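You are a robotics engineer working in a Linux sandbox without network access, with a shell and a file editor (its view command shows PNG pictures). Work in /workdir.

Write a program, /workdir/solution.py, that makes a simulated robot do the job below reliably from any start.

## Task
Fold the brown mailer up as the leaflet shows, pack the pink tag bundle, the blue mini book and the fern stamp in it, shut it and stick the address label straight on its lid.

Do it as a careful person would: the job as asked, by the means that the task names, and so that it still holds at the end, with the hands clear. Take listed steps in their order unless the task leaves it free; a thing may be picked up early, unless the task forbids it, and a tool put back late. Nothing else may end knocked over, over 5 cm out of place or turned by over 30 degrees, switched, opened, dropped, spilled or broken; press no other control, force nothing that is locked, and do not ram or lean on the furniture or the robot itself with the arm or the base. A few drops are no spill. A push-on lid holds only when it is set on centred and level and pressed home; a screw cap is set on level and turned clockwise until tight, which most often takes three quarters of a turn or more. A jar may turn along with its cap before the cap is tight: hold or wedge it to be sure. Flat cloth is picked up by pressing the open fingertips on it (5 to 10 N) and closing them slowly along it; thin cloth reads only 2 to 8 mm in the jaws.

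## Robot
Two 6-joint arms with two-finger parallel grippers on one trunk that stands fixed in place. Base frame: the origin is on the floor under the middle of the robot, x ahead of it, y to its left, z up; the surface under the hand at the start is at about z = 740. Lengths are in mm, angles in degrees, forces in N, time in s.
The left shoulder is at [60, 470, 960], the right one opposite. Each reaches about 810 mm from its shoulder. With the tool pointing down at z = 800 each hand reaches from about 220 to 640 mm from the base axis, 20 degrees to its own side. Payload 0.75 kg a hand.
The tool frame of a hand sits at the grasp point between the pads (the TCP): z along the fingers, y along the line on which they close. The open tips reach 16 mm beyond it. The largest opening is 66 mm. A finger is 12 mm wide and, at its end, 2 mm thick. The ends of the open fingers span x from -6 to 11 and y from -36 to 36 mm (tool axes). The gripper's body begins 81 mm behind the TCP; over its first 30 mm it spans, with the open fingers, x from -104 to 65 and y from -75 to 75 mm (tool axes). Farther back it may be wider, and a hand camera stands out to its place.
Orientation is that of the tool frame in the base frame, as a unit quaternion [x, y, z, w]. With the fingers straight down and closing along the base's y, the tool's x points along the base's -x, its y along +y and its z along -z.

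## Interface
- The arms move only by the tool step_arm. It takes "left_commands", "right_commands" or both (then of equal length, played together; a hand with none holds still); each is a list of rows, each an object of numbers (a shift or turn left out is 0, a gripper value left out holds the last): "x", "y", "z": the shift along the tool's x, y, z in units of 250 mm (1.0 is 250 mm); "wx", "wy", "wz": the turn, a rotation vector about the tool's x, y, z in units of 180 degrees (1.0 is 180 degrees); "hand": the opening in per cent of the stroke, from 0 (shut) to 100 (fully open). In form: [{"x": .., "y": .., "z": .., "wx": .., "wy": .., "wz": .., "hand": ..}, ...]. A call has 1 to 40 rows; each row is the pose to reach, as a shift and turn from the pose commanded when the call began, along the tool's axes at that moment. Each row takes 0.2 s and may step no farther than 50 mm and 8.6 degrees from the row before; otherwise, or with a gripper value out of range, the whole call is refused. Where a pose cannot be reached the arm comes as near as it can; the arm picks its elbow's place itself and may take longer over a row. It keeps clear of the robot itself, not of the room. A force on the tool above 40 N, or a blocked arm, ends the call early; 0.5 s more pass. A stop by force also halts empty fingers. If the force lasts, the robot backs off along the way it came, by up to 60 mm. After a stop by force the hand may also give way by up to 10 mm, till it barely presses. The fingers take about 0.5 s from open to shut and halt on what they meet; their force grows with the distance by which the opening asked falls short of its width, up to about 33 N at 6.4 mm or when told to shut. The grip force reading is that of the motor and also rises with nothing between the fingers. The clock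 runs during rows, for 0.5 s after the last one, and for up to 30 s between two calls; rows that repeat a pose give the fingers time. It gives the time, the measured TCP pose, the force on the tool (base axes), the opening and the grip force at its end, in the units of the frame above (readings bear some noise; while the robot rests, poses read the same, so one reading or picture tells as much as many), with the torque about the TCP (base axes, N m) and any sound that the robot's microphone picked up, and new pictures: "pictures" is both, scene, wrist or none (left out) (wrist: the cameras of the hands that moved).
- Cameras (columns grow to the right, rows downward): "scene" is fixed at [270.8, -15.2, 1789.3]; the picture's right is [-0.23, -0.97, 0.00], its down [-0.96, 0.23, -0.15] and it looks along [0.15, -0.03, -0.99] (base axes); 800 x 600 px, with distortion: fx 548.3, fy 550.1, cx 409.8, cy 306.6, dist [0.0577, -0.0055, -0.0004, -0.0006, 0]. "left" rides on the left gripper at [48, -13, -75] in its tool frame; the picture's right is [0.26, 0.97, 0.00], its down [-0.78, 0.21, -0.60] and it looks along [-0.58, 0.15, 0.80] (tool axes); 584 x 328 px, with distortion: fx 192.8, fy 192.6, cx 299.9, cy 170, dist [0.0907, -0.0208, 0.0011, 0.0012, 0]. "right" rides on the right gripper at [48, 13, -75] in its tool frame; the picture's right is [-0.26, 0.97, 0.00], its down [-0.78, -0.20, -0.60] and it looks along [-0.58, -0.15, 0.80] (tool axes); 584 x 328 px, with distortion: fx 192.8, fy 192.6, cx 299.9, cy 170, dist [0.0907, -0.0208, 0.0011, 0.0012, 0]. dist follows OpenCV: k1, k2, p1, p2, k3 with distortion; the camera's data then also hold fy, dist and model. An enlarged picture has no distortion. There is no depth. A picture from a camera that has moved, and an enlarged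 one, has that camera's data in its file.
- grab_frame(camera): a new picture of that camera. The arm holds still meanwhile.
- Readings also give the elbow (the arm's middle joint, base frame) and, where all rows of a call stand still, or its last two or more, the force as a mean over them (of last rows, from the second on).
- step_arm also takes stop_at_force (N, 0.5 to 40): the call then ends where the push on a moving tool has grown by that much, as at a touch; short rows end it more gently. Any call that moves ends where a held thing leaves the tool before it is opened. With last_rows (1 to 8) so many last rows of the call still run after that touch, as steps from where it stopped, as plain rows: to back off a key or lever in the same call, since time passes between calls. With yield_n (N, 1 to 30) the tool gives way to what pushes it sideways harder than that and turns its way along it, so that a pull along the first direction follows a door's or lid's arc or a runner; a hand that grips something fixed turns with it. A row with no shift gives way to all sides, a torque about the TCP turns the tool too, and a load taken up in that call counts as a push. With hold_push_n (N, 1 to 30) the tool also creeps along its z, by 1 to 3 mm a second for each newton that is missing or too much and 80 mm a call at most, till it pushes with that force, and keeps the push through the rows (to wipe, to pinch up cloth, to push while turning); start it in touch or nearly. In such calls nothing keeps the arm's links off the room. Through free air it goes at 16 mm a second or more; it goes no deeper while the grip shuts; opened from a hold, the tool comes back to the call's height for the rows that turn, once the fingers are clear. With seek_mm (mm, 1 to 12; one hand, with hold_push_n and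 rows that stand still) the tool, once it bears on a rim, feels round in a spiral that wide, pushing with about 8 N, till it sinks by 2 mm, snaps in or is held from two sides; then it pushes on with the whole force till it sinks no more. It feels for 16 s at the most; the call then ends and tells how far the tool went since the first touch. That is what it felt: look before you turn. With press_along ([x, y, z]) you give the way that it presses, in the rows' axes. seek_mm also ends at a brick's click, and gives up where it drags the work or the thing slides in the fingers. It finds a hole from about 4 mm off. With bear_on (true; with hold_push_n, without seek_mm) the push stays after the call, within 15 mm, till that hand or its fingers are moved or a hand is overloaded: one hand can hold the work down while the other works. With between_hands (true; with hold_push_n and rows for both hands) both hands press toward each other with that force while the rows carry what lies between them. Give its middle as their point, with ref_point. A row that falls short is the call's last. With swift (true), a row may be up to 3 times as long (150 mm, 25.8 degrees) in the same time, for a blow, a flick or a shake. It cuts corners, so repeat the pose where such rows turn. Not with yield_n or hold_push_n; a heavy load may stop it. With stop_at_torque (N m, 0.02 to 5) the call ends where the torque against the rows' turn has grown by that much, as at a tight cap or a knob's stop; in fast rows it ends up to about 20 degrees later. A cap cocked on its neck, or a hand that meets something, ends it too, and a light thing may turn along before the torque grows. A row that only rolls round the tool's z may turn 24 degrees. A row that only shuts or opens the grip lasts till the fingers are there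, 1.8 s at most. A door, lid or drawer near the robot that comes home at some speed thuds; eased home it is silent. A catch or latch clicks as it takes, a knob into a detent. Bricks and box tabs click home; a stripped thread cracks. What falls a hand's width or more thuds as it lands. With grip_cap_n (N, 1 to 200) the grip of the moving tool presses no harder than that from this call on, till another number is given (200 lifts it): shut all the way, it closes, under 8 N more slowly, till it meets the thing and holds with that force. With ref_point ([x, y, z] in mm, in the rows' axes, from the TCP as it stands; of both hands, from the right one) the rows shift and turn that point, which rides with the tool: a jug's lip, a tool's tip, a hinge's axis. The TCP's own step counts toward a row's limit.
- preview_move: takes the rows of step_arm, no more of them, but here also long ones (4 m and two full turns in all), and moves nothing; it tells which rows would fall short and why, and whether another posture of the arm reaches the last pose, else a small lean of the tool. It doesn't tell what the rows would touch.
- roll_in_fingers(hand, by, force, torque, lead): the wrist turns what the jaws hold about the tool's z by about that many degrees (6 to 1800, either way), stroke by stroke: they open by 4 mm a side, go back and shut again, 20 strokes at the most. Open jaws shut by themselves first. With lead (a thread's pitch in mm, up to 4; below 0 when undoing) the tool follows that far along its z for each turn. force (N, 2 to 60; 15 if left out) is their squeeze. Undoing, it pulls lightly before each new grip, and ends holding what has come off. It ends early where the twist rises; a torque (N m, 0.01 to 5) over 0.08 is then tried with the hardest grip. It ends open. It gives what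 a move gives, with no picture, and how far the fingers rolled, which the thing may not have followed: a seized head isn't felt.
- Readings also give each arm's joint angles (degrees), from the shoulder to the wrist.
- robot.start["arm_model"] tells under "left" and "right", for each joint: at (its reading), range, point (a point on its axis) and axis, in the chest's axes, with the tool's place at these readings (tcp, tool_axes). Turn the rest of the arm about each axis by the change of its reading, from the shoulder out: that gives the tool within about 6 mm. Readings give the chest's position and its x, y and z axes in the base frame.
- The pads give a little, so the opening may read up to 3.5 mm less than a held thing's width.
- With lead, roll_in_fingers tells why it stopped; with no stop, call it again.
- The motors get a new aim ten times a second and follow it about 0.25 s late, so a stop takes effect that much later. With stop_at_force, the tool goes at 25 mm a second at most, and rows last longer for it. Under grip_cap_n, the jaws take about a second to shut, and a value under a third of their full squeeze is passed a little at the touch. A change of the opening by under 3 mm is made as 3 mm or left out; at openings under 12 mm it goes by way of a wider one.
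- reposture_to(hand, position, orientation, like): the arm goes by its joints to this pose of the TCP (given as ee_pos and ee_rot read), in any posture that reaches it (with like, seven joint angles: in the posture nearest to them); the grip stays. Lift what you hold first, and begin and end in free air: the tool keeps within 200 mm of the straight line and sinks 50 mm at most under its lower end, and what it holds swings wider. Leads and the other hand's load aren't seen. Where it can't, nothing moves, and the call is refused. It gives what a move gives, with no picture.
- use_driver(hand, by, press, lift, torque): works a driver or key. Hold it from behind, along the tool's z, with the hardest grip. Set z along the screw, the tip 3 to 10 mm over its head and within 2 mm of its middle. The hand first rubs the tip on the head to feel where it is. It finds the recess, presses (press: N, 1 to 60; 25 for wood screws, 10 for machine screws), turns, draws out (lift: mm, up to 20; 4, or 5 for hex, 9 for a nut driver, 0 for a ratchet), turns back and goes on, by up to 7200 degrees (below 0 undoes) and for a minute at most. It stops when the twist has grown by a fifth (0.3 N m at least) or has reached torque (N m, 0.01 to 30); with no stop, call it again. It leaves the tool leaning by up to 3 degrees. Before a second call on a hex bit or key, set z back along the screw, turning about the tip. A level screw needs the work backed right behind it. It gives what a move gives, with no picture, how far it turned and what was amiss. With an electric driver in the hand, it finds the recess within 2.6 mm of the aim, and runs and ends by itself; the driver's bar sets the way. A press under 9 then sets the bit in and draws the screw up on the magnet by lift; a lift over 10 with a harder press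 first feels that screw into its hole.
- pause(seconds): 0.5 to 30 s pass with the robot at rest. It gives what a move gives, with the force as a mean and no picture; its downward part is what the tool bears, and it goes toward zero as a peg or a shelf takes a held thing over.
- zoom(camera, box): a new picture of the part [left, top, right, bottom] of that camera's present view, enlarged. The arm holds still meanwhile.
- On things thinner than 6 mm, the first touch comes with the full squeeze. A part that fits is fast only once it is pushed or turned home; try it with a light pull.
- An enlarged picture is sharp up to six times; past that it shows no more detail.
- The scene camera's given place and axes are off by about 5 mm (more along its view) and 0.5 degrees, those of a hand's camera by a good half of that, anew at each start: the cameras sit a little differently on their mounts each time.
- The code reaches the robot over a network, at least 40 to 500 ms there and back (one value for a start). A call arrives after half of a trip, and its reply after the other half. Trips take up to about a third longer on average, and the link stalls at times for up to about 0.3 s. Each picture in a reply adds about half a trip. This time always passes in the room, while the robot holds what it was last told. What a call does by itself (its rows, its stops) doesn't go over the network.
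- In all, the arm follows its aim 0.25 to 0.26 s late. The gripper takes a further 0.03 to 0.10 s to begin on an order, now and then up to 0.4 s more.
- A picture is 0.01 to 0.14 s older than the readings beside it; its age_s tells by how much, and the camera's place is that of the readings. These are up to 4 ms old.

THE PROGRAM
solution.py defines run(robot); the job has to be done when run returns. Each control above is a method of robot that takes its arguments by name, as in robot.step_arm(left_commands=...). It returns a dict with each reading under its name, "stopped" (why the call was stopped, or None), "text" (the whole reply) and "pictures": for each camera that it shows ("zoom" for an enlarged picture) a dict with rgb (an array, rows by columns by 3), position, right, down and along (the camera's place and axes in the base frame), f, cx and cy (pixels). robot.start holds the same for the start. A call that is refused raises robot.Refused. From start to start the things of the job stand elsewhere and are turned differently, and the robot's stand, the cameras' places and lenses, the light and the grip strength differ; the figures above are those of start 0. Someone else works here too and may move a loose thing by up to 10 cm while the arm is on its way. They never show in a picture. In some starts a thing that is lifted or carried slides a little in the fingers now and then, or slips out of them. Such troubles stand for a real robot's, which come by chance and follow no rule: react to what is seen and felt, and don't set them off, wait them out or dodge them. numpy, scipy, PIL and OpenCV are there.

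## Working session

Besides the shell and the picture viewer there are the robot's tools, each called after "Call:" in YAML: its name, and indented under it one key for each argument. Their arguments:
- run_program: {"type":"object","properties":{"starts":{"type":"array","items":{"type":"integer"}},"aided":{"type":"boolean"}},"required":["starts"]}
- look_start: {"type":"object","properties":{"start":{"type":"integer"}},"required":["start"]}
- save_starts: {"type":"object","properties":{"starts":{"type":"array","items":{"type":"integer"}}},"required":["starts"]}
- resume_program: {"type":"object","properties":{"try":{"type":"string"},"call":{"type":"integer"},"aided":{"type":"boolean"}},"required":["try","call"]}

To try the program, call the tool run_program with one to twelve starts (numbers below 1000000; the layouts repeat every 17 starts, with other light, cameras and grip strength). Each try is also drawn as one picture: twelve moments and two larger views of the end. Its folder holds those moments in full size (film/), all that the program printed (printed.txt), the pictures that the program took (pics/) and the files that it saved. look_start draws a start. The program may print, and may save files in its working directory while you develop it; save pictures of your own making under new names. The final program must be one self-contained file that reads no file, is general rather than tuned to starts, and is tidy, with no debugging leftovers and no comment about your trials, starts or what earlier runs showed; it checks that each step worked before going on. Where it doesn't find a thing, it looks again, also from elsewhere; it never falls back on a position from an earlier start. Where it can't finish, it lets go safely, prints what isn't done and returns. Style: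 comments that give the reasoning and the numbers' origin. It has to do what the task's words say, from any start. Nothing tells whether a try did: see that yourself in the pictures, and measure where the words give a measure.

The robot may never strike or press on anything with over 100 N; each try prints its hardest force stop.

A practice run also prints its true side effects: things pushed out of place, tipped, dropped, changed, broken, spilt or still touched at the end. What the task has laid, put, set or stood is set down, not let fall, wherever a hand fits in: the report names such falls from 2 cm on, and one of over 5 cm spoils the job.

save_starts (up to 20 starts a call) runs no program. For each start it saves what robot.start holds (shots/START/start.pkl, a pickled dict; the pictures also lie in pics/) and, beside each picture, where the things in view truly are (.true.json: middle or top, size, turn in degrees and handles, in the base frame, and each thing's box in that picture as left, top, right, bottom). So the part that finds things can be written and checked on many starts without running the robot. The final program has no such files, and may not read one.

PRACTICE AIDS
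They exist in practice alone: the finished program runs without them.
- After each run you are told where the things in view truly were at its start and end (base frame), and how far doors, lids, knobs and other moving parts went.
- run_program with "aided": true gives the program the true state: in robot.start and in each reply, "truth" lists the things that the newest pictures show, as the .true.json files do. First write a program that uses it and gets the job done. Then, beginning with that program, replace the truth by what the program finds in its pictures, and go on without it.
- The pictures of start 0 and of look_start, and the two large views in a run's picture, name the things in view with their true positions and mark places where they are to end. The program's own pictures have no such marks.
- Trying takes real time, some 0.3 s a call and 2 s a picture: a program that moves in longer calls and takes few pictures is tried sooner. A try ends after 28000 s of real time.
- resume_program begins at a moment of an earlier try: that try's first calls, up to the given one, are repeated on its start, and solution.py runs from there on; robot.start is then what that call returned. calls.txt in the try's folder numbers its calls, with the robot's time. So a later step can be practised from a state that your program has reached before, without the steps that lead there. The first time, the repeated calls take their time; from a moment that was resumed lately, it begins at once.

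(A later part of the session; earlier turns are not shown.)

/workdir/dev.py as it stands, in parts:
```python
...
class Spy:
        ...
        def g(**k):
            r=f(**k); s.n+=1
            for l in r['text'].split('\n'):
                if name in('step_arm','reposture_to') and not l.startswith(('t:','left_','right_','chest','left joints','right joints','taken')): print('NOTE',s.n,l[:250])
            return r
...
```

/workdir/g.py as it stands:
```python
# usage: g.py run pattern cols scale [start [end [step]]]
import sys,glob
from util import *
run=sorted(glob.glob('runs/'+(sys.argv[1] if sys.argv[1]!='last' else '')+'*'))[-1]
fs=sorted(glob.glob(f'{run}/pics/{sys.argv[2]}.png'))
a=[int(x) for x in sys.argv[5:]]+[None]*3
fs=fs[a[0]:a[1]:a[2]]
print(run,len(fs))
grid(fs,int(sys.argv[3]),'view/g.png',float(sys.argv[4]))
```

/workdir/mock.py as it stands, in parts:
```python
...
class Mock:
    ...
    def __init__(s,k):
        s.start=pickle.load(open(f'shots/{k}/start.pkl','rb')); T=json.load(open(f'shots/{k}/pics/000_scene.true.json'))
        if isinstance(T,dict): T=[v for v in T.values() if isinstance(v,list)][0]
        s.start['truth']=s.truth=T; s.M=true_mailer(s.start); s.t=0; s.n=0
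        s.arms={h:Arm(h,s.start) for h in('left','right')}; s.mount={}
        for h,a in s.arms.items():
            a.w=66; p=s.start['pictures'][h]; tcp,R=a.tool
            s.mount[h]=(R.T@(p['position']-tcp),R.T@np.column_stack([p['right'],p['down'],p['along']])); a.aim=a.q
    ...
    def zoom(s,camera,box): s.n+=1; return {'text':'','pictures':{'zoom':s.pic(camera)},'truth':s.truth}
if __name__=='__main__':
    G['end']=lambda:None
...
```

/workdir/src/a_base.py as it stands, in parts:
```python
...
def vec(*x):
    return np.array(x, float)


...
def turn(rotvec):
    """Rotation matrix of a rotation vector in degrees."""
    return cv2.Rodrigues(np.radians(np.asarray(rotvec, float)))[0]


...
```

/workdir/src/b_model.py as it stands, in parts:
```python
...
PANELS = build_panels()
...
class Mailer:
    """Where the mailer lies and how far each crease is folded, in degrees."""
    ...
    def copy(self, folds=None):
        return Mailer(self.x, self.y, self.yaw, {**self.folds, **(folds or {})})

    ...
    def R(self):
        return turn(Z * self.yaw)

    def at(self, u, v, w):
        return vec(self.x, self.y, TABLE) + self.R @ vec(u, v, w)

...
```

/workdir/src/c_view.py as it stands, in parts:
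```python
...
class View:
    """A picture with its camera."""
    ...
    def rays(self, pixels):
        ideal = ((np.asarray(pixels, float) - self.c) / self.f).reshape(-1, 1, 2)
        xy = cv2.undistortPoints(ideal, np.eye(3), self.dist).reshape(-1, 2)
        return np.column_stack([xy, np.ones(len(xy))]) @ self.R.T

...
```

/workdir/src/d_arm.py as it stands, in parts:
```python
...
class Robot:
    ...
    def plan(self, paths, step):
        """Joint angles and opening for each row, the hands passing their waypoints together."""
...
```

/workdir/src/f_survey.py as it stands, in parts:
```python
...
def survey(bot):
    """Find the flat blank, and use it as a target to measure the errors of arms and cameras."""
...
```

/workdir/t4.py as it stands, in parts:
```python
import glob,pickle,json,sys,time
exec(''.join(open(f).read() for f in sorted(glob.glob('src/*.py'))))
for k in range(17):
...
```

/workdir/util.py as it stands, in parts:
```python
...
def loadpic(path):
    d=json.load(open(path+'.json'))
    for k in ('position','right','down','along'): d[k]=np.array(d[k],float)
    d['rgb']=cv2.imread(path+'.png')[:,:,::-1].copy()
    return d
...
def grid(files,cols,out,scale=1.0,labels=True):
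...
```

Call:
run_program:
  starts: [11,2,16]
  aided: true

```text
start 11: the program ran to its end; ended at 211 s after 126 calls; force stops 0; side effects: parcel is still touched; parcel back is still touched; picture: runs/015_start11/film.png
truly, at the start (base frame, mm): brown mailer middle [289.0, -8.0, 741.0], turned -91.0 degrees; pink tag bundle middle [397.0, 358.0, 748.0], turned -95.0 degrees; brown mailer inside top [293.0, -8.0, 743.0], turned -91.0 degrees; blue mini book middle [518.0, 405.0, 748.0], turned 115.0 degrees; fern stamp middle [317.0, 384.0, 748.0], turned 22.0 degrees; address label middle [415.0, -287.0, 815.0], turned -93.0 degrees; brown mailer left inner wall middle [291.0, 202.0, 741.0], turned to 0.0 degrees (shut 90.0, open 0.0); brown mailer left wall top middle [290.0, 162.0, 741.0], turned to 0.0 degrees (shut 90.0, open 0.0); brown mailer front wall middle [191.0, -7.0, 741.0], turned to 0.0 degrees (shut 90.0, open 0.0); brown mailer back wall middle [387.0, -9.0, 741.0], turned to -0.0 degrees (shut 90.0, open 0.0); brown mailer right outer wall middle [287.0, -138.0, 741.0], turned to 0.0 degrees (shut 90.0, open 0.0); brown mailer left outer wall middle [290.0, 122.0, 741.0], turned to 0.0 degrees (shut 90.0, open 0.0); brown mailer right front ear middle [191.0, -124.0, 741.0], turned to -0.0 degrees (shut 90.0, open 0.0); brown mailer right back ear middle [384.0, -126.0, 741.0], turned to 0.0 degrees (shut 90.0, open 0.0); brown mailer left front ear middle [193.0, 111.0, 741.0], turned to -0.0 degrees (shut 90.0, open 0.0); brown mailer left back ear middle [386.0, 109.0, 741.0], turned to 0.0 degrees (shut 90.0, open 0.0)
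truly, at the end (base frame, mm): brown mailer middle [291.0, -6.0, 742.0], turned -92.0 degrees; pink tag bundle middle [397.0, 358.0, 748.0], turned -95.0 degrees; brown mailer inside top [295.0, -6.0, 743.0], turned -92.0 degrees; blue mini book middle [518.0, 405.0, 748.0], turned 115.0 degrees; fern stamp middle [317.0, 384.0, 748.0], turned 22.0 degrees; address label middle [415.0, -287.0, 815.0], turned -93.0 degrees; brown mailer back wall middle [389.0, -9.0, 741.0], turned to 0.0 degrees (shut 90.0, open 0.0); brown mailer left back ear middle [390.0, 74.0, 768.0], turned to 103.6 degrees (shut 90.0, open 0.0); brown mailer right back ear middle [384.0, -126.0, 742.0], turned to 0.0 degrees (shut 90.0, open 0.0); brown mailer left outer wall middle [295.0, 124.0, 742.0], turned to 0.0 degrees (shut 90.0, open 0.0); brown mailer left wall top middle [297.0, 164.0, 742.0], turned to -0.0 degrees (shut 90.0, open 0.0); brown mailer right outer wall middle [287.0, -136.0, 742.0], turned to 0.0 degrees (shut 90.0, open 0.0); brown mailer left lid wing middle [489.0, 97.0, 742.0], turned to 0.0 degrees (shut 90.0, open 0.0); brown mailer left inner wall middle [298.0, 203.0, 742.0], turned to -0.0 degrees (shut 90.0, open 0.0); brown mailer lid middle [486.0, -12.0, 741.0], turned to 0.0 degrees (shut 90.0, open 0.0); brown mailer right wall top middle [286.0, -176.0, 742.0], turned to -0.0 degrees (shut 90.0, open 0.0)
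truly, parts that move: brown mailer left inner wall turns from 90 (shut) to 0 (open) degrees: 0 at the start, 0 to 0 on the way, -0 at the end; brown mailer left wall top turns from 90 (shut) to 0 (open) degrees: 0 at the start, 0 to 0 on the way, -0 at the end; brown mailer front wall turns from 90 (shut) to 0 (open) degrees: 0 at the start, 0 to 0 on the way, -0 at the end; brown mailer back wall turns from 90 (shut) to 0 (open) degrees: -0 at the start, -0 to -0 on the way, 0 at the end; brown mailer right outer wall turns from 90 (shut) to 0 (open) degrees: 0 at the start, 0 to 0 on the way, 0 at the end; brown mailer left outer wall turns from 90 (shut) to 0 (open) degrees: 0 at the start, 0 to 0 on the way, 0 at the end; brown mailer right front ear turns from 90 (shut) to 0 (open) degrees: -0 at the start, -0 to -0 on the way, 0 at the end; brown mailer right back ear turns from 90 (shut) to 0 (open) degrees: 0 at the start, 0 to 0 on the way, 0 at the end
k ear L': 172} ([291.0, -6.0, 742.0], -2.0, 0)
109 off  tip [ 93.7 131.   18.1] aim [ 95.  130.8  20. ] F [ 1.2 -1.3  3.2] {'back ear L': 93} ([291.0, -6.0, 742.0], -2.0, 0)
111 ('push', 178, 10)  tip [95.8 45.7 11.1] aim [95.  44.7  6.1] F [-7.  11.5 13.2] {'back ear L': 172} ([291.0, -6.0, 742.0], -2.0, 0)
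113 off  tip [ 94.8 130.9  18.5] aim [ 95.  130.8  20. ] F [ 1.2 -1.   2.1] {'back ear L': 104} ([291.0, -6.0, 742.0], -2.0, 0)
114 20s  {'back ear L': 104} ([291.0, -6.0, 742.0], -2.0, 0)

start 2: the program ran to its end; ended at 206 s after 114 calls; force stops 0; side effects: parcel is still touched; parcel back is still touched; picture: runs/015_start2/film.png
truly, at the start (base frame, mm): brown mailer middle [288.0, 17.0, 741.0], turned -87.0 degrees; pink tag bundle middle [434.0, 333.0, 748.0], turned -90.0 degrees; brown mailer inside top [292.0, 17.0, 743.0], turned -87.0 degrees; blue mini book middle [545.0, 329.0, 748.0], turned 68.0 degrees; fern stamp middle [336.0, 392.0, 748.0], turned -90.0 degrees; address label middle [378.0, -333.0, 815.0], turned -109.0 degrees; brown mailer right outer wall middle [295.0, -113.0, 741.0], turned to 0.0 degrees (shut 90.0, open 0.0); brown mailer front wall middle [191.0, 11.0, 741.0], turned to 0.0 degrees (shut 90.0, open 0.0); brown mailer back wall middle [386.0, 22.0, 741.0], turned to -0.0 degrees (shut 90.0, open 0.0); brown mailer right front ear middle [198.0, -106.0, 741.0], turned to -0.0 degrees (shut 90.0, open 0.0); brown mailer right back ear middle [391.0, -96.0, 741.0], turned to 0.0 degrees (shut 90.0, open 0.0); brown mailer right wall top middle [297.0, -153.0, 741.0], turned to 0.0 degrees (shut 90.0, open 0.0); brown mailer left outer wall middle [281.0, 146.0, 741.0], turned to 0.0 degrees (shut 90.0, open 0.0); brown mailer right inner wall middle [299.0, -192.0, 741.0], turned to 0.0 degrees (shut 90.0, open 0.0); brown mailer left front ear middle [185.0, 129.0, 741.0], turned to -0.0 degrees (shut 90.0, open 0.0); brown mailer left back ear middle [379.0, 139.0, 741.0], turned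 to 0.0 degrees (shut 90.0, open 0.0)
truly, at the end (base frame, mm): brown mailer middle [291.0, 17.0, 742.0], turned -88.0 degrees; brown mailer inside top [295.0, 17.0, 743.0], turned -88.0 degrees; blue mini book middle [545.0, 329.0, 748.0], turned 68.0 degrees; fern stamp middle [336.0, 392.0, 748.0], turned -90.0 degrees; address label middle [378.0, -333.0, 815.0], turned -109.0 degrees; brown mailer back wall middle [389.0, 20.0, 741.0], turned to 0.0 degrees (shut 90.0, open 0.0); brown mailer left back ear middle [385.0, 103.0, 768.0], turned to 103.6 degrees (shut 90.0, open 0.0); brown mailer right back ear middle [390.0, -98.0, 742.0], turned to 0.0 degrees (shut 90.0, open 0.0); brown mailer left outer wall middle [287.0, 147.0, 742.0], turned to 0.0 degrees (shut 90.0, open 0.0); brown mailer left wall top middle [286.0, 187.0, 742.0], turned to -0.0 degrees (shut 90.0, open 0.0); brown mailer right outer wall middle [294.0, -113.0, 742.0], turned to 0.0 degrees (shut 90.0, open 0.0); brown mailer left lid wing middle [482.0, 132.0, 742.0], turned to 0.0 degrees (shut 90.0, open 0.0); brown mailer left inner wall middle [285.0, 226.0, 742.0], turned to 0.0 degrees (shut 90.0, open 0.0); brown mailer lid middle [485.0, 23.0, 741.0], turned to -0.0 degrees (shut 90.0, open 0.0); brown mailer right wall top middle [295.0, -152.0, 742.0], turned to -0.0 degrees (shut 90.0, open 0.0); brown mailer right lid wing middle [488.0, -87.0, 742.0], turned to 0.0 degrees (shut 90.0, open 0.0)
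truly, parts that move: brown mailer right outer wall turns from 90 (shut) to 0 (open) degrees: 0 at the start, 0 to 0 on the way, 0 at the end; brown mailer front wall turns from 90 (shut) to 0 (open) degrees: 0 at the start, 0 to 0 on the way, -0 at the end; brown mailer back wall turns from 90 (shut) to 0 (open) degrees: -0 at the start, -0 to -0 on the way, 0 at the end; brown mailer right front ear turns from 90 (shut) to 0 (open) degrees: -0 at the start, -0 to -0 on the way, 0 at the end; brown mailer right back ear turns from 90 (shut) to 0 (open) degrees: 0 at the start, 0 to 0 on the way, 0 at the end; brown mailer right wall top turns from 90 (shut) to 0 (open) degrees: 0 at the start, 0 to 0 on the way, -0 at the end; brown mailer left outer wall turns from 90 (shut) to 0 (open) degrees: 0 at the start, 0 to 0 on the way, 0 at the end; brown mailer right inner wall turns from 90 (shut) to 0 (open) degrees: 0 at the start, 0 to 0 on the way, 0 at the end
{'back ear L': 172} ([290.0, 17.0, 742.0], 2.0, 0)
106 off  tip [ 94.7 131.   19.7] aim [ 95.  130.8  20. ] F [ 1.4 -1.4  2.8] {'back ear L': 93} ([290.0, 17.0, 742.0], 2.0, 0)
108 ('push', 178, 10)  tip [96.2 45.1  9.9] aim [95.  44.7  6.1] F [-6.6  8.2 12. ] {'back ear L': 172} ([291.0, 17.0, 742.0], 2.0, 0)
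110 off  tip [ 95.3 131.4  19.4] aim [ 95.  130.8  20. ] F [ 0.4 -1.7  2.7] {'back ear L': 104} ([291.0, 17.0, 742.0], 2.0, 0)
111 20s  {'back ear L': 104} ([291.0, 17.0, 742.0], 2.0, 0)

start 16: the program ran to its end; ended at 209 s after 111 calls; force stops 0; side effects: parcel is still touched; parcel back is still touched; picture: runs/015_start16/film.png
truly, at the start (base frame, mm): brown mailer middle [332.0, -29.0, 741.0], turned -87.0 degrees; pink tag bundle middle [447.0, 401.0, 748.0], turned -108.0 degrees; brown mailer inside top [336.0, -29.0, 743.0], turned -87.0 degrees; blue mini book middle [540.0, 340.0, 748.0], turned 75.0 degrees; fern stamp middle [297.0, 290.0, 748.0], turned -36.0 degrees; address label middle [380.0, -379.0, 815.0], turned -65.0 degrees; brown mailer back wall middle [430.0, -23.0, 741.0], turned to -0.0 degrees (shut 90.0, open 0.0); brown mailer front wall middle [234.0, -35.0, 741.0], turned to 0.0 degrees (shut 90.0, open 0.0); brown mailer right outer wall middle [339.0, -159.0, 741.0], turned to 0.0 degrees (shut 90.0, open 0.0); brown mailer right back ear middle [435.0, -141.0, 741.0], turned to 0.0 degrees (shut 90.0, open 0.0); brown mailer right front ear middle [242.0, -152.0, 741.0], turned to -0.0 degrees (shut 90.0, open 0.0); brown mailer left outer wall middle [324.0, 101.0, 741.0], turned to 0.0 degrees (shut 90.0, open 0.0); brown mailer right wall top middle [342.0, -199.0, 741.0], turned to 0.0 degrees (shut 90.0, open 0.0); brown mailer left back ear middle [421.0, 94.0, 741.0], turned to 0.0 degrees (shut 90.0, open 0.0); brown mailer left front ear middle [228.0, 83.0, 741.0], turned to -0.0 degrees (shut 90.0, open 0.0); brown mailer lid middle [526.0, -18.0, 741.0], turned to -0.0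 degrees (shut 90.0, open 0.0)
truly, at the end (base frame, mm): brown mailer middle [335.0, -29.0, 742.0], turned -88.0 degrees; pink tag bundle middle [447.0, 401.0, 748.0], turned -108.0 degrees; brown mailer inside top [339.0, -29.0, 743.0], turned -88.0 degrees; blue mini book middle [540.0, 340.0, 748.0], turned 75.0 degrees; fern stamp middle [297.0, 290.0, 748.0], turned -36.0 degrees; address label middle [380.0, -379.0, 815.0], turned -65.0 degrees; brown mailer back wall middle [433.0, -26.0, 741.0], turned to 0.0 degrees (shut 90.0, open 0.0); brown mailer left back ear middle [428.0, 58.0, 768.0], turned to 103.6 degrees (shut 90.0, open 0.0); brown mailer right back ear middle [435.0, -143.0, 742.0], turned to 0.0 degrees (shut 90.0, open 0.0); brown mailer left outer wall middle [330.0, 101.0, 742.0], turned to 0.0 degrees (shut 90.0, open 0.0); brown mailer left wall top middle [328.0, 140.0, 742.0], turned to -0.0 degrees (shut 90.0, open 0.0); brown mailer right outer wall middle [339.0, -159.0, 742.0], turned to 0.0 degrees (shut 90.0, open 0.0); brown mailer left inner wall middle [327.0, 180.0, 742.0], turned to -0.0 degrees (shut 90.0, open 0.0); brown mailer left lid wing middle [525.0, 87.0, 742.0], turned to 0.0 degrees (shut 90.0, open 0.0); brown mailer lid middle [529.0, -22.0, 741.0], turned to 0.0 degrees (shut 90.0, open 0.0); brown mailer right wall top middle [341.0, -199.0, 742.0], turned to -0.0 degrees (shut 90.0, open 0.0)
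truly, parts that move: brown mailer back wall turns from 90 (shut) to 0 (open) degrees: -0 at the start, -0 to -0 on the way, 0 at the end; brown mailer front wall turns from 90 (shut) to 0 (open) degrees: 0 at the start, 0 to 0 on the way, -0 at the end; brown mailer right outer wall turns from 90 (shut) to 0 (open) degrees: 0 at the start, 0 to 0 on the way, 0 at the end; brown mailer right back ear turns from 90 (shut) to 0 (open) degrees: 0 at the start, 0 to 0 on the way, 0 at the end; brown mailer right front ear turns from 90 (shut) to 0 (open) degrees: -0 at the start, -0 to -0 on the way, 0 at the end; brown mailer left outer wall turns from 90 (shut) to 0 (open) degrees: 0 at the start, 0 to 0 on the way, 0 at the end; brown mailer right wall top turns from 90 (shut) to 0 (open) degrees: 0 at the start, 0 to 0 on the way, -0 at the end; brown mailer left back ear turns from 90 (shut) to 0 (open) degrees: 0 at the start, 0 to 172 on the way, 103.6 at the end
k ear L': 172} ([334.0, -29.0, 742.0], 2.0, 0)
103 off  tip [ 95.7 133.2  18.2] aim [ 95.  130.8  20. ] F [ 0.9 -1.6  3. ] {'back ear L': 94} ([334.0, -29.0, 742.0], 2.0, 0)
105 ('push', 178, 10)  tip [98.5 44.9 11.1] aim [95.  44.7  6.1] F [-6.6 11.2 11.8] {'back ear L': 172} ([335.0, -29.0, 742.0], 2.0, 0)
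107 off  tip [ 94.2 131.8  16. ] aim [ 95.  130.8  20. ] F [ 0.5 -0.9  2.5] {'back ear L': 104} ([335.0, -29.0, 742.0], 2.0, 0)
108 20s  {'back ear L': 104} ([335.0, -29.0, 742.0], 2.0, 0)
```

```bash
cd /workdir && for d in runs/015*; do echo $d; grep -v '^$' $d/printed.txt | sed 's/ aim .*F / F /; s/(\[[0-9].*//' | cut -c1-330; done
```

```text
runs/015_start11
[256, 214, 103, 117, 180, 137, 155, 134, 157, 158, 179, 117, 147, 138, 116, 139, 135, 145, 177] 0.31966537854220645
fit 286.3642379983932 -6.844559236856555 -0.908207926796342 true 289.0 -8.0 -1.0 t 66.7
left [1.53, 0.47, -0.51, -3.31, 0.13, -0.92] [-0.01, 0.14, 0.01, -1.23, 2.53, -2.07]
right [-0.05, 0.03, 0.33, 0.23, 0.02, 2.55] [0.12, -0.07, 0.04, -1.03, -3.0, -0.28]
[-0.3  0.3 -0.1  0.  -2.1 -9. ]
0 left hand would fall short: row 13, 14, 15, 16, 17, 18, 19, 20, 21 (row 13: the arm would meet the robot's body; short by 5.0 mm and 0.0 degrees; no clear posture reaches the last pose from here)
50 left hand would fall short: row 13, 14, 15, 16, 17, 18, 19, 20, 21 (row 13: the arm would meet the robot's body; short by 5.0 mm and 0.0 degrees; no clear posture reaches the last pose from here)
70 left hand would fall short: row 14, 15, 16, 17, 18, 19, 20, 21 (row 14: the arm would meet the robot's body; short by 10.0 mm and 0.0 degrees; no clear posture reaches the last pose from here)
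90 left hand would fall short: row 14, 15, 16, 17, 18, 19, 20, 21 (row 14: the arm would meet the robot's body; short by 10.0 mm and 0.0 degrees; no clear posture reaches the last pose from here)
110 left hand would fall short: row 14, 15, 16, 17, 18, 19, 20, 21 (row 14: the arm would meet the robot's body; short by 10.0 mm and 0.0 degrees; no clear posture reaches the last pose from here)
69 hold  tip [ 62.  -29.    5.4] F [-2.1 -2.6 17.8] {} 
74 down  tip [ 95.7 121.1  14.2] F [-6.5  4.6  7.4] {} 
76 pre  tip [ 96.6 116.5  15. ] F [-5.7 20.1  5.5] {} 
78 45  tip [ 95.9 100.3  55.2] F [0.2 9.2 2.9] {'back ear L': 45} 
80 off  tip [ 95.7 125.1  58.7] F [ 4.2 -4.5 -3.5] {'back ear L': 19} 
83 ('push', 90, 0)  tip [96.5 98.9 43.4] F [-3.5  4.6  1.2] {'back ear L': 84} 
85 off  tip [ 93.9 130.8  19.9] F [ 1.5 -1.1  1.9] {'back ear L': 43} 
87 ('push', 90, 0)  tip [96.5 98.4 44.1] F [-4.2  5.3  1.6] {'back ear L': 85} 
89 off  tip [ 94.4 130.8  19.4] F [ 0.8 -0.8  1.6] {'back ear L': 44} 
91 ('push', 90, 0)  tip [96.6 98.  44.2] F [-4.5  4.9  1.9] {'back ear L': 86} 
93 off  tip [ 94.8 131.1  20.7] F [ 1.  -0.5  3.1] {'back ear L': 45} 
95 ('push', 90, 30)  tip [96.7 97.7 44.6] F [-4.8  3.7  2.1] {'back ear L': 86} 
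97 off  tip [ 94.6 130.2  20.6] F [ 0.5 -1.4  1.9] {'back ear L': 49} 
99 ('push', 140, 0)  tip [96.7 59.5 31.4] F [-4.7  4.7  2.4] {'back ear L': 137} 
101 off  tip [ 94.4 130.4  20.2] F [ 1.  -1.2  3.4] {'back ear L': 70} 
103 ('push', 165, 0)  tip [96.5 47.9 15.7] F [-3.8  4.6  3.9] {'back ear L': 165} 
105 off  tip [ 94.4 129.7  23. ] F [-0.5 -0.7  3. ] {'back ear L': 86} 
107 ('push', 178, 0)  tip [97.3 44.9 11.4] F [-7.  11.6 12.5] {'back ear L': 172} 
109 off  tip [ 93.7 131.   18.1] F [ 1.2 -1.3  3.2] {'back ear L': 93} 
111 ('push', 178, 10)  tip [95.8 45.7 11.1] F [-7.  11.5 13.2] {'back ear L': 172} 
113 off  tip [ 94.8 130.9  18.5] F [ 1.2 -1.   2.1] {'back ear L': 104} 
114 20s  {'back ear L': 104} 
runs/015_start16
[335, 223, 153, 158, 154, 116, 157, 162, 188, 180, 200, 166, 108, 167, 134, 150, 170, 170, 153] 0.3133275332308503
fit 328.90618693355054 -25.31641240166937 3.9242793053258174 true 332.0 -29.0 3.0 t 71.0
left [0.15, 0.09, 0.46, -1.82, 1.08, -0.73] [-0.22, -0.07, 0.01, -4.02, 2.59, 4.05]
right [0.42, 0.25, -0.04, 0.76, -0.79, -3.94] [0.17, -0.02, -0.06, 2.44, -0.31, 1.0]
[ 0.3 -0.2  0.9  1.1  0.7  1.2]
63 hold  tip [ 61.4 -29.3   5. ] F [-1.1  2.  17.5] {} 
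68 down  tip [ 96.  121.   13.4] F [-4.9  6.9  8.6] {} 
70 pre  tip [ 97.6 114.1  14.4] F [-3.3 15.1  4. ] {} 
72 45  tip [97.  98.9 54. ] F [1.  7.1 0.6] {'back ear L': 45} 
74 off  tip [ 97.4 125.5  60.3] F [ 5.2 -4.9 -3.1] {'back ear L': 19} 
77 ('push', 90, 0)  tip [97.7 99.  43.6] F [-4.9  5.8  2.7] {'back ear L': 82} 
79 off  tip [ 97.9 134.3  20. ] F [0.3 1.6 4. ] {'back ear L': 35} 
81 ('push', 90, 0)  tip [96.4 97.6 41.7] F [-4.4  6.5  1.3] {'back ear L': 84} 
83 off  tip [ 95.8 131.5  17.7] F [ 1.2 -1.   2.9] {'back ear L': 43} 
85 ('push', 90, 0)  tip [97.5 98.1 44.1] F [-3.7  5.3  1.5] {'back ear L': 82} 
87 off  tip [ 96.5 135.4  18.5] F [-1.2  3.3  5.6] {'back ear L': 33} 
89 ('push', 90, 30)  tip [96.5 98.1 42.6] F [-4.8  5.8  1.8] {'back ear L': 83} 
91 off  tip [ 97.2 136.2  17.2] F [-2.1  4.2  4. ] {'back ear L': 32} 
93 ('push', 140, 0)  tip [98.5 60.7 30.9] F [-3.5  6.1  2.1] {'back ear L': 134} 
95 off  tip [ 95.3 131.7  17.5] F [ 1.1 -0.7  2.9] {'back ear L': 69} 
97 ('push', 165, 0)  tip [97.8 48.8 14.3] F [-4.4  5.5  3.7] {'back ear L': 166} 
99 off  tip [ 96.7 130.   22.4] F [ 0.6 -1.6  1.8] {'back ear L': 86} 
101 ('push', 178, 0)  tip [99.3 45.1 11.3] F [-8.4 11.2 12.3] {'back ear L': 172} 
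103 off  tip [ 95.7 133.2  18.2] F [ 0.9 -1.6  3. ] {'back ear L': 94} 
105 ('push', 178, 10)  tip [98.5 44.9 11.1] F [-6.6 11.2 11.8] {'back ear L': 172} 
107 off  tip [ 94.2 131.8  16. ] F [ 0.5 -0.9  2.5] {'back ear L': 104} 
108 20s  {'back ear L': 104} 
runs/015_start2
[280, 179, 102, 114, 181, 150, 148, 155, 164, 114, 228, 122, 182, 178, 142, 163, 125, 161, 158] 0.2821797350055516
fit 286.676211900405 15.461486922928861 3.1200662602997022 true 288.0 17.0 3.0 t 68.3
left [-1.53, 0.04, 0.18, 4.41, 0.26, -1.48] [0.03, 0.24, 0.02, -2.02, 3.28, 2.46]
right [-0.05, 0.09, 0.08, 0.67, -0.1, -1.26] [-0.14, 0.11, -0.02, -0.66, -0.58, -2.92]
[-0.2  0.1  0.3  1.7 -1.6 -7.7]
64 hold  tip [ 61.2 -28.1   5.2] F [-3.1 -3.  18.9] {} 
71 down  tip [ 94.2 121.   12.7] F [-3.4  4.8  7.6] {} 
73 pre  tip [ 96.7 114.3  14.2] F [-1.  13.8  3. ] {} 
75 45  tip [96.2 98.  54.1] F [ 1.5  4.1 -0.7] {'back ear L': 46} 
77 off  tip [ 95.1 125.8  58.8] F [ 4.3 -5.7 -2.6] {'back ear L': 19} 
80 ('push', 90, 0)  tip [97.1 98.1 45.6] F [-2.6  4.   2.5] {'back ear L': 84} 
82 off  tip [ 95.6 134.5  19.9] F [-1.9  4.   5.6] {'back ear L': 36} 
84 ('push', 90, 0)  tip [95.8 97.7 45.2] F [-3.6  4.7  1.3] {'back ear L': 84} 
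86 off  tip [ 95.9 135.6  18.6] F [-1.4  2.7  3.1] {'back ear L': 34} 
88 ('push', 90, 0)  tip [96.2 97.3 45.5] F [-3.9  4.4  1.7] {'back ear L': 84} 
90 off  tip [ 96.2 134.   20.7] F [-1.6  2.8  6.3] {'back ear L': 36} 
92 ('push', 90, 30)  tip [96.5 97.3 45.1] F [-3.4  4.3  2.8] {'back ear L': 84} 
94 off  tip [ 95.4 134.4  20.3] F [-1.8  3.2  6.1] {'back ear L': 36} 
96 ('push', 140, 0)  tip [96.2 59.1 32. ] F [-4.6  4.7  2.6] {'back ear L': 134} 
98 off  tip [ 95.2 131.   19.7] F [ 1.  -0.8  3.1] {'back ear L': 69} 
100 ('push', 165, 0)  tip [95.9 47.7 15.2] F [-3.8  4.6  4.1] {'back ear L': 163} 
102 off  tip [ 95.1 128.6  23.5] F [ 1.2 -1.4  3.1] {'back ear L': 85} 
104 ('push', 178, 0)  tip [96.7 44.6 10.3] F [-6.6 10.2 12.8] {'back ear L': 172} 
106 off  tip [ 94.7 131.   19.7] F [ 1.4 -1.4  2.8] {'back ear L': 93} 
108 ('push', 178, 10)  tip [96.2 45.1  9.9] F [-6.6  8.2 12. ] {'back ear L': 172} 
110 off  tip [ 95.3 131.4  19.4] F [ 0.4 -1.7  2.7] {'back ear L': 104} 
111 20s  {'back ear L': 104} 
```

```bash
cd /workdir
ls runs/015_start11/pics | grep png | tr '\n' ' '; python3 g.py 015_start11 '*left*' 2 1.3 10 13
```

```text
000_left.png 000_right.png 000_scene.png 003_scene.png 006_left.png 010_left.png 014_left.png 017_left.png 021_left.png 024_left.png 028_left.png 031_left.png 035_left.png 040_right.png 043_right.png 047_right.png 050_right.png 054_right.png 057_right.png 061_right.png 064_right.png 068_right.png 072_left.png 074_left.png 084_left.png 097_scene.png 099_scene.png 101_scene.png 103_scene.png 107_scene.png 109_scene.png 111_scene.png 113_scene.png 115_scene.png 117_scene.png 121_scene.png 123_scene.png 125_scene.png 127_scene.png 129_scene.png 131_scene.png 133_scene.png 135_scene.png 139_scene.png 141_scene.png 144_scene.png runs/015_start11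 3
```

View /workdir/view/g.png

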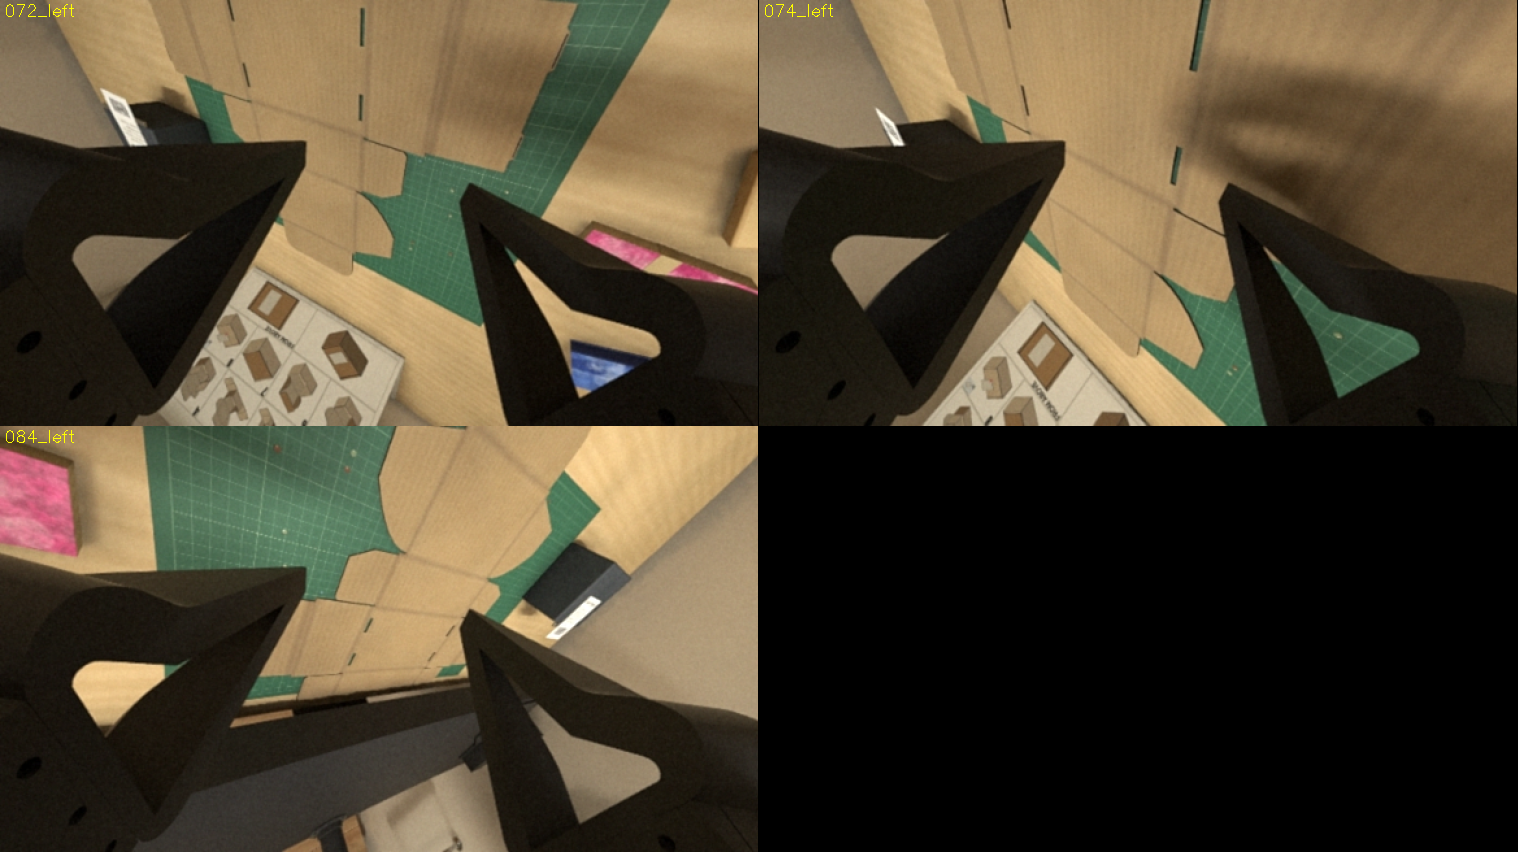

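```bash
cd /workdir && python3 - <<'EOF'
exec(''.join(open(f).read() for f in sorted(__import__('glob').glob('src/*.py'))))
from util import *
np.set_printoptions(precision=1,suppress=True)
v=View(loadpic('runs/015_start11/pics/084_left'))
# rough correction (roll about forearm) is ignored here
for name,pts in (('top',[(175,790),(478,714)]),('bottom',[(240,728),(470,685)])):
    for p in pts:
        px=np.array([[p[0]/1.3,(p[1]-426)/1.3]]); r=v.rays(px)[0]
        print(name,[ (v.eye+r*(x-v.eye[0])/r[0]).round(0) for x in (140,170,200)])
s=View(loadpic('runs/015_start11/pics/003_scene'))
im=s.plan(np.arange(900,-100,-1.5),np.arange(700,-700,-1.5),740)[:,:,::-1].copy()
for x in range(0,900,100):
    cv2.line(im,(0,int((900-x)/1.5)),(20,int((900-x)/1.5)),(0,255,255)); cv2.putText(im,str(x),(22,int((900-x)/1.5)+4),0,.4,(0,255,255))
for y in range(-600,700,100): cv2.putText(im,'|'+str(y),(int((700-y)/1.5)-2,12),0,.4,(0,255,255))
cv2.imwrite('view/g.png',im); print(s.eye)
EOF
```

```text
top [array([140., 250., 822.]), array([170., 252., 834.]), array([200., 254., 847.])]
top [array([ 140., -343.,  851.]), array([ 170., -291.,  861.]), array([ 200., -239.,  871.])]
bottom [array([140., 186., 766.]), array([170., 193., 783.]), array([200., 200., 800.])]
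bottom [array([ 140., -412.,  764.]), array([ 170., -354.,  781.]), array([ 200., -296.,  798.])]
[ 253.5   31.2 1816.8]
```

View /workdir/view/g.png

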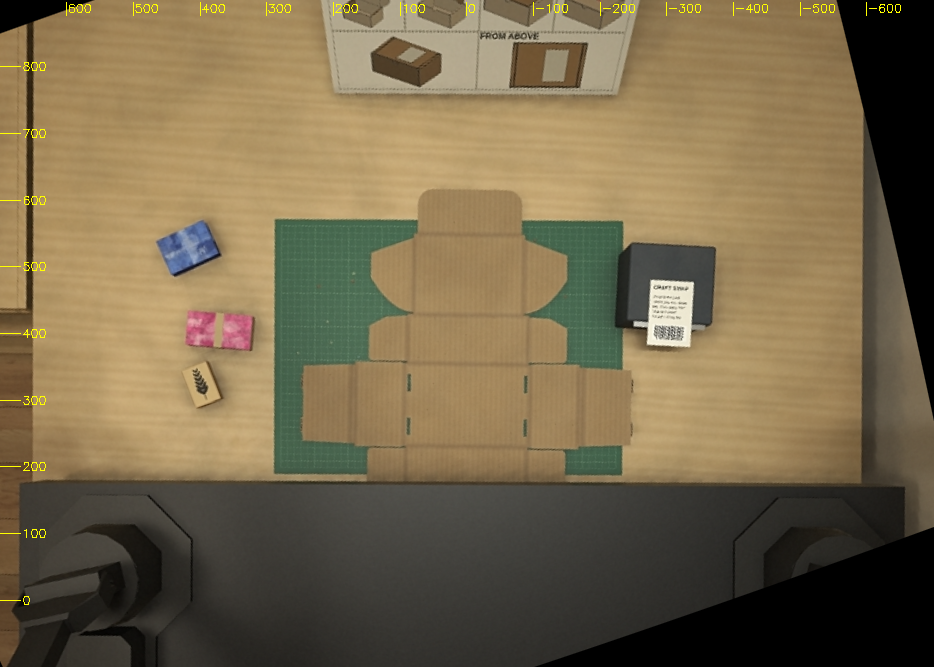

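```bash
cd /workdir
cat > t5.py <<'EOF'
import glob,pickle,json,sys,time
exec(''.join(open(f).read() for f in sorted(glob.glob('src/*.py'))))
from util import grid
def layout(k):
    T=json.load(open(f'shots/{k}/pics/000_scene.true.json'))
    if isinstance(T,dict): T=[v for v in T.values() if isinstance(v,list)][0]
    for c in('left','right'):
        U=json.load(open(f'shots/{k}/pics/000_{c}.true.json'))
        if isinstance(U,dict): U=[v for v in U.values() if isinstance(v,list)][0]
        T+=U
    return {t['name']:t for t in T}
if __name__=='__main__':
  ims=[]
  for k in range(17):
    T=layout(k); im=np.full((330,480,3),255,np.uint8); P=lambda p:np.int32([[(480-q[1])/2,(780-q[0])/2] for q in p])
    m=T['brown mailer']; M=Mailer(*m['centre'][:2],m['yaw']+90)
    for n,p in PANELS.items(): cv2.polylines(im,[P([M.at(u,v,0) for u,v in p[3]])],True,(60,100,150))
    for n,c in (('pink tag bundle',(200,0,255)),('blue mini book',(255,0,0)),('fern stamp',(0,130,0)),('address label',(0,0,0))):
        if n not in T: print(k,'no',n); continue
        t=T[n]; R=turn(Z*t['yaw']); sz=t['size']; c0=vec(*t['centre'])
        cv2.polylines(im,[P([c0+R@vec(a*sz[0]/2,b*sz[1]/2,0) for a,b in((1,1),(1,-1),(-1,-1),(-1,1))])],True,c,2)
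        if n=='address label': cv2.polylines(im,[P([c0+R@vec(a*60,38+b*60,0) for a,b in((1,1),(1,-1),(-1,-1),(-1,1))])],True,c,2)
    cv2.line(im,(0,297),(480,297),(0,0,0)); cv2.putText(im,str(k),(5,20),0,.7,(0,0,0)); cv2.rectangle(im,(0,0),(479,329),(150,150,150)); ims.append(im)
  grid(ims,5,'view/g.png',0.75)
EOF
python3 t5.py
```

```text
(no output)
```

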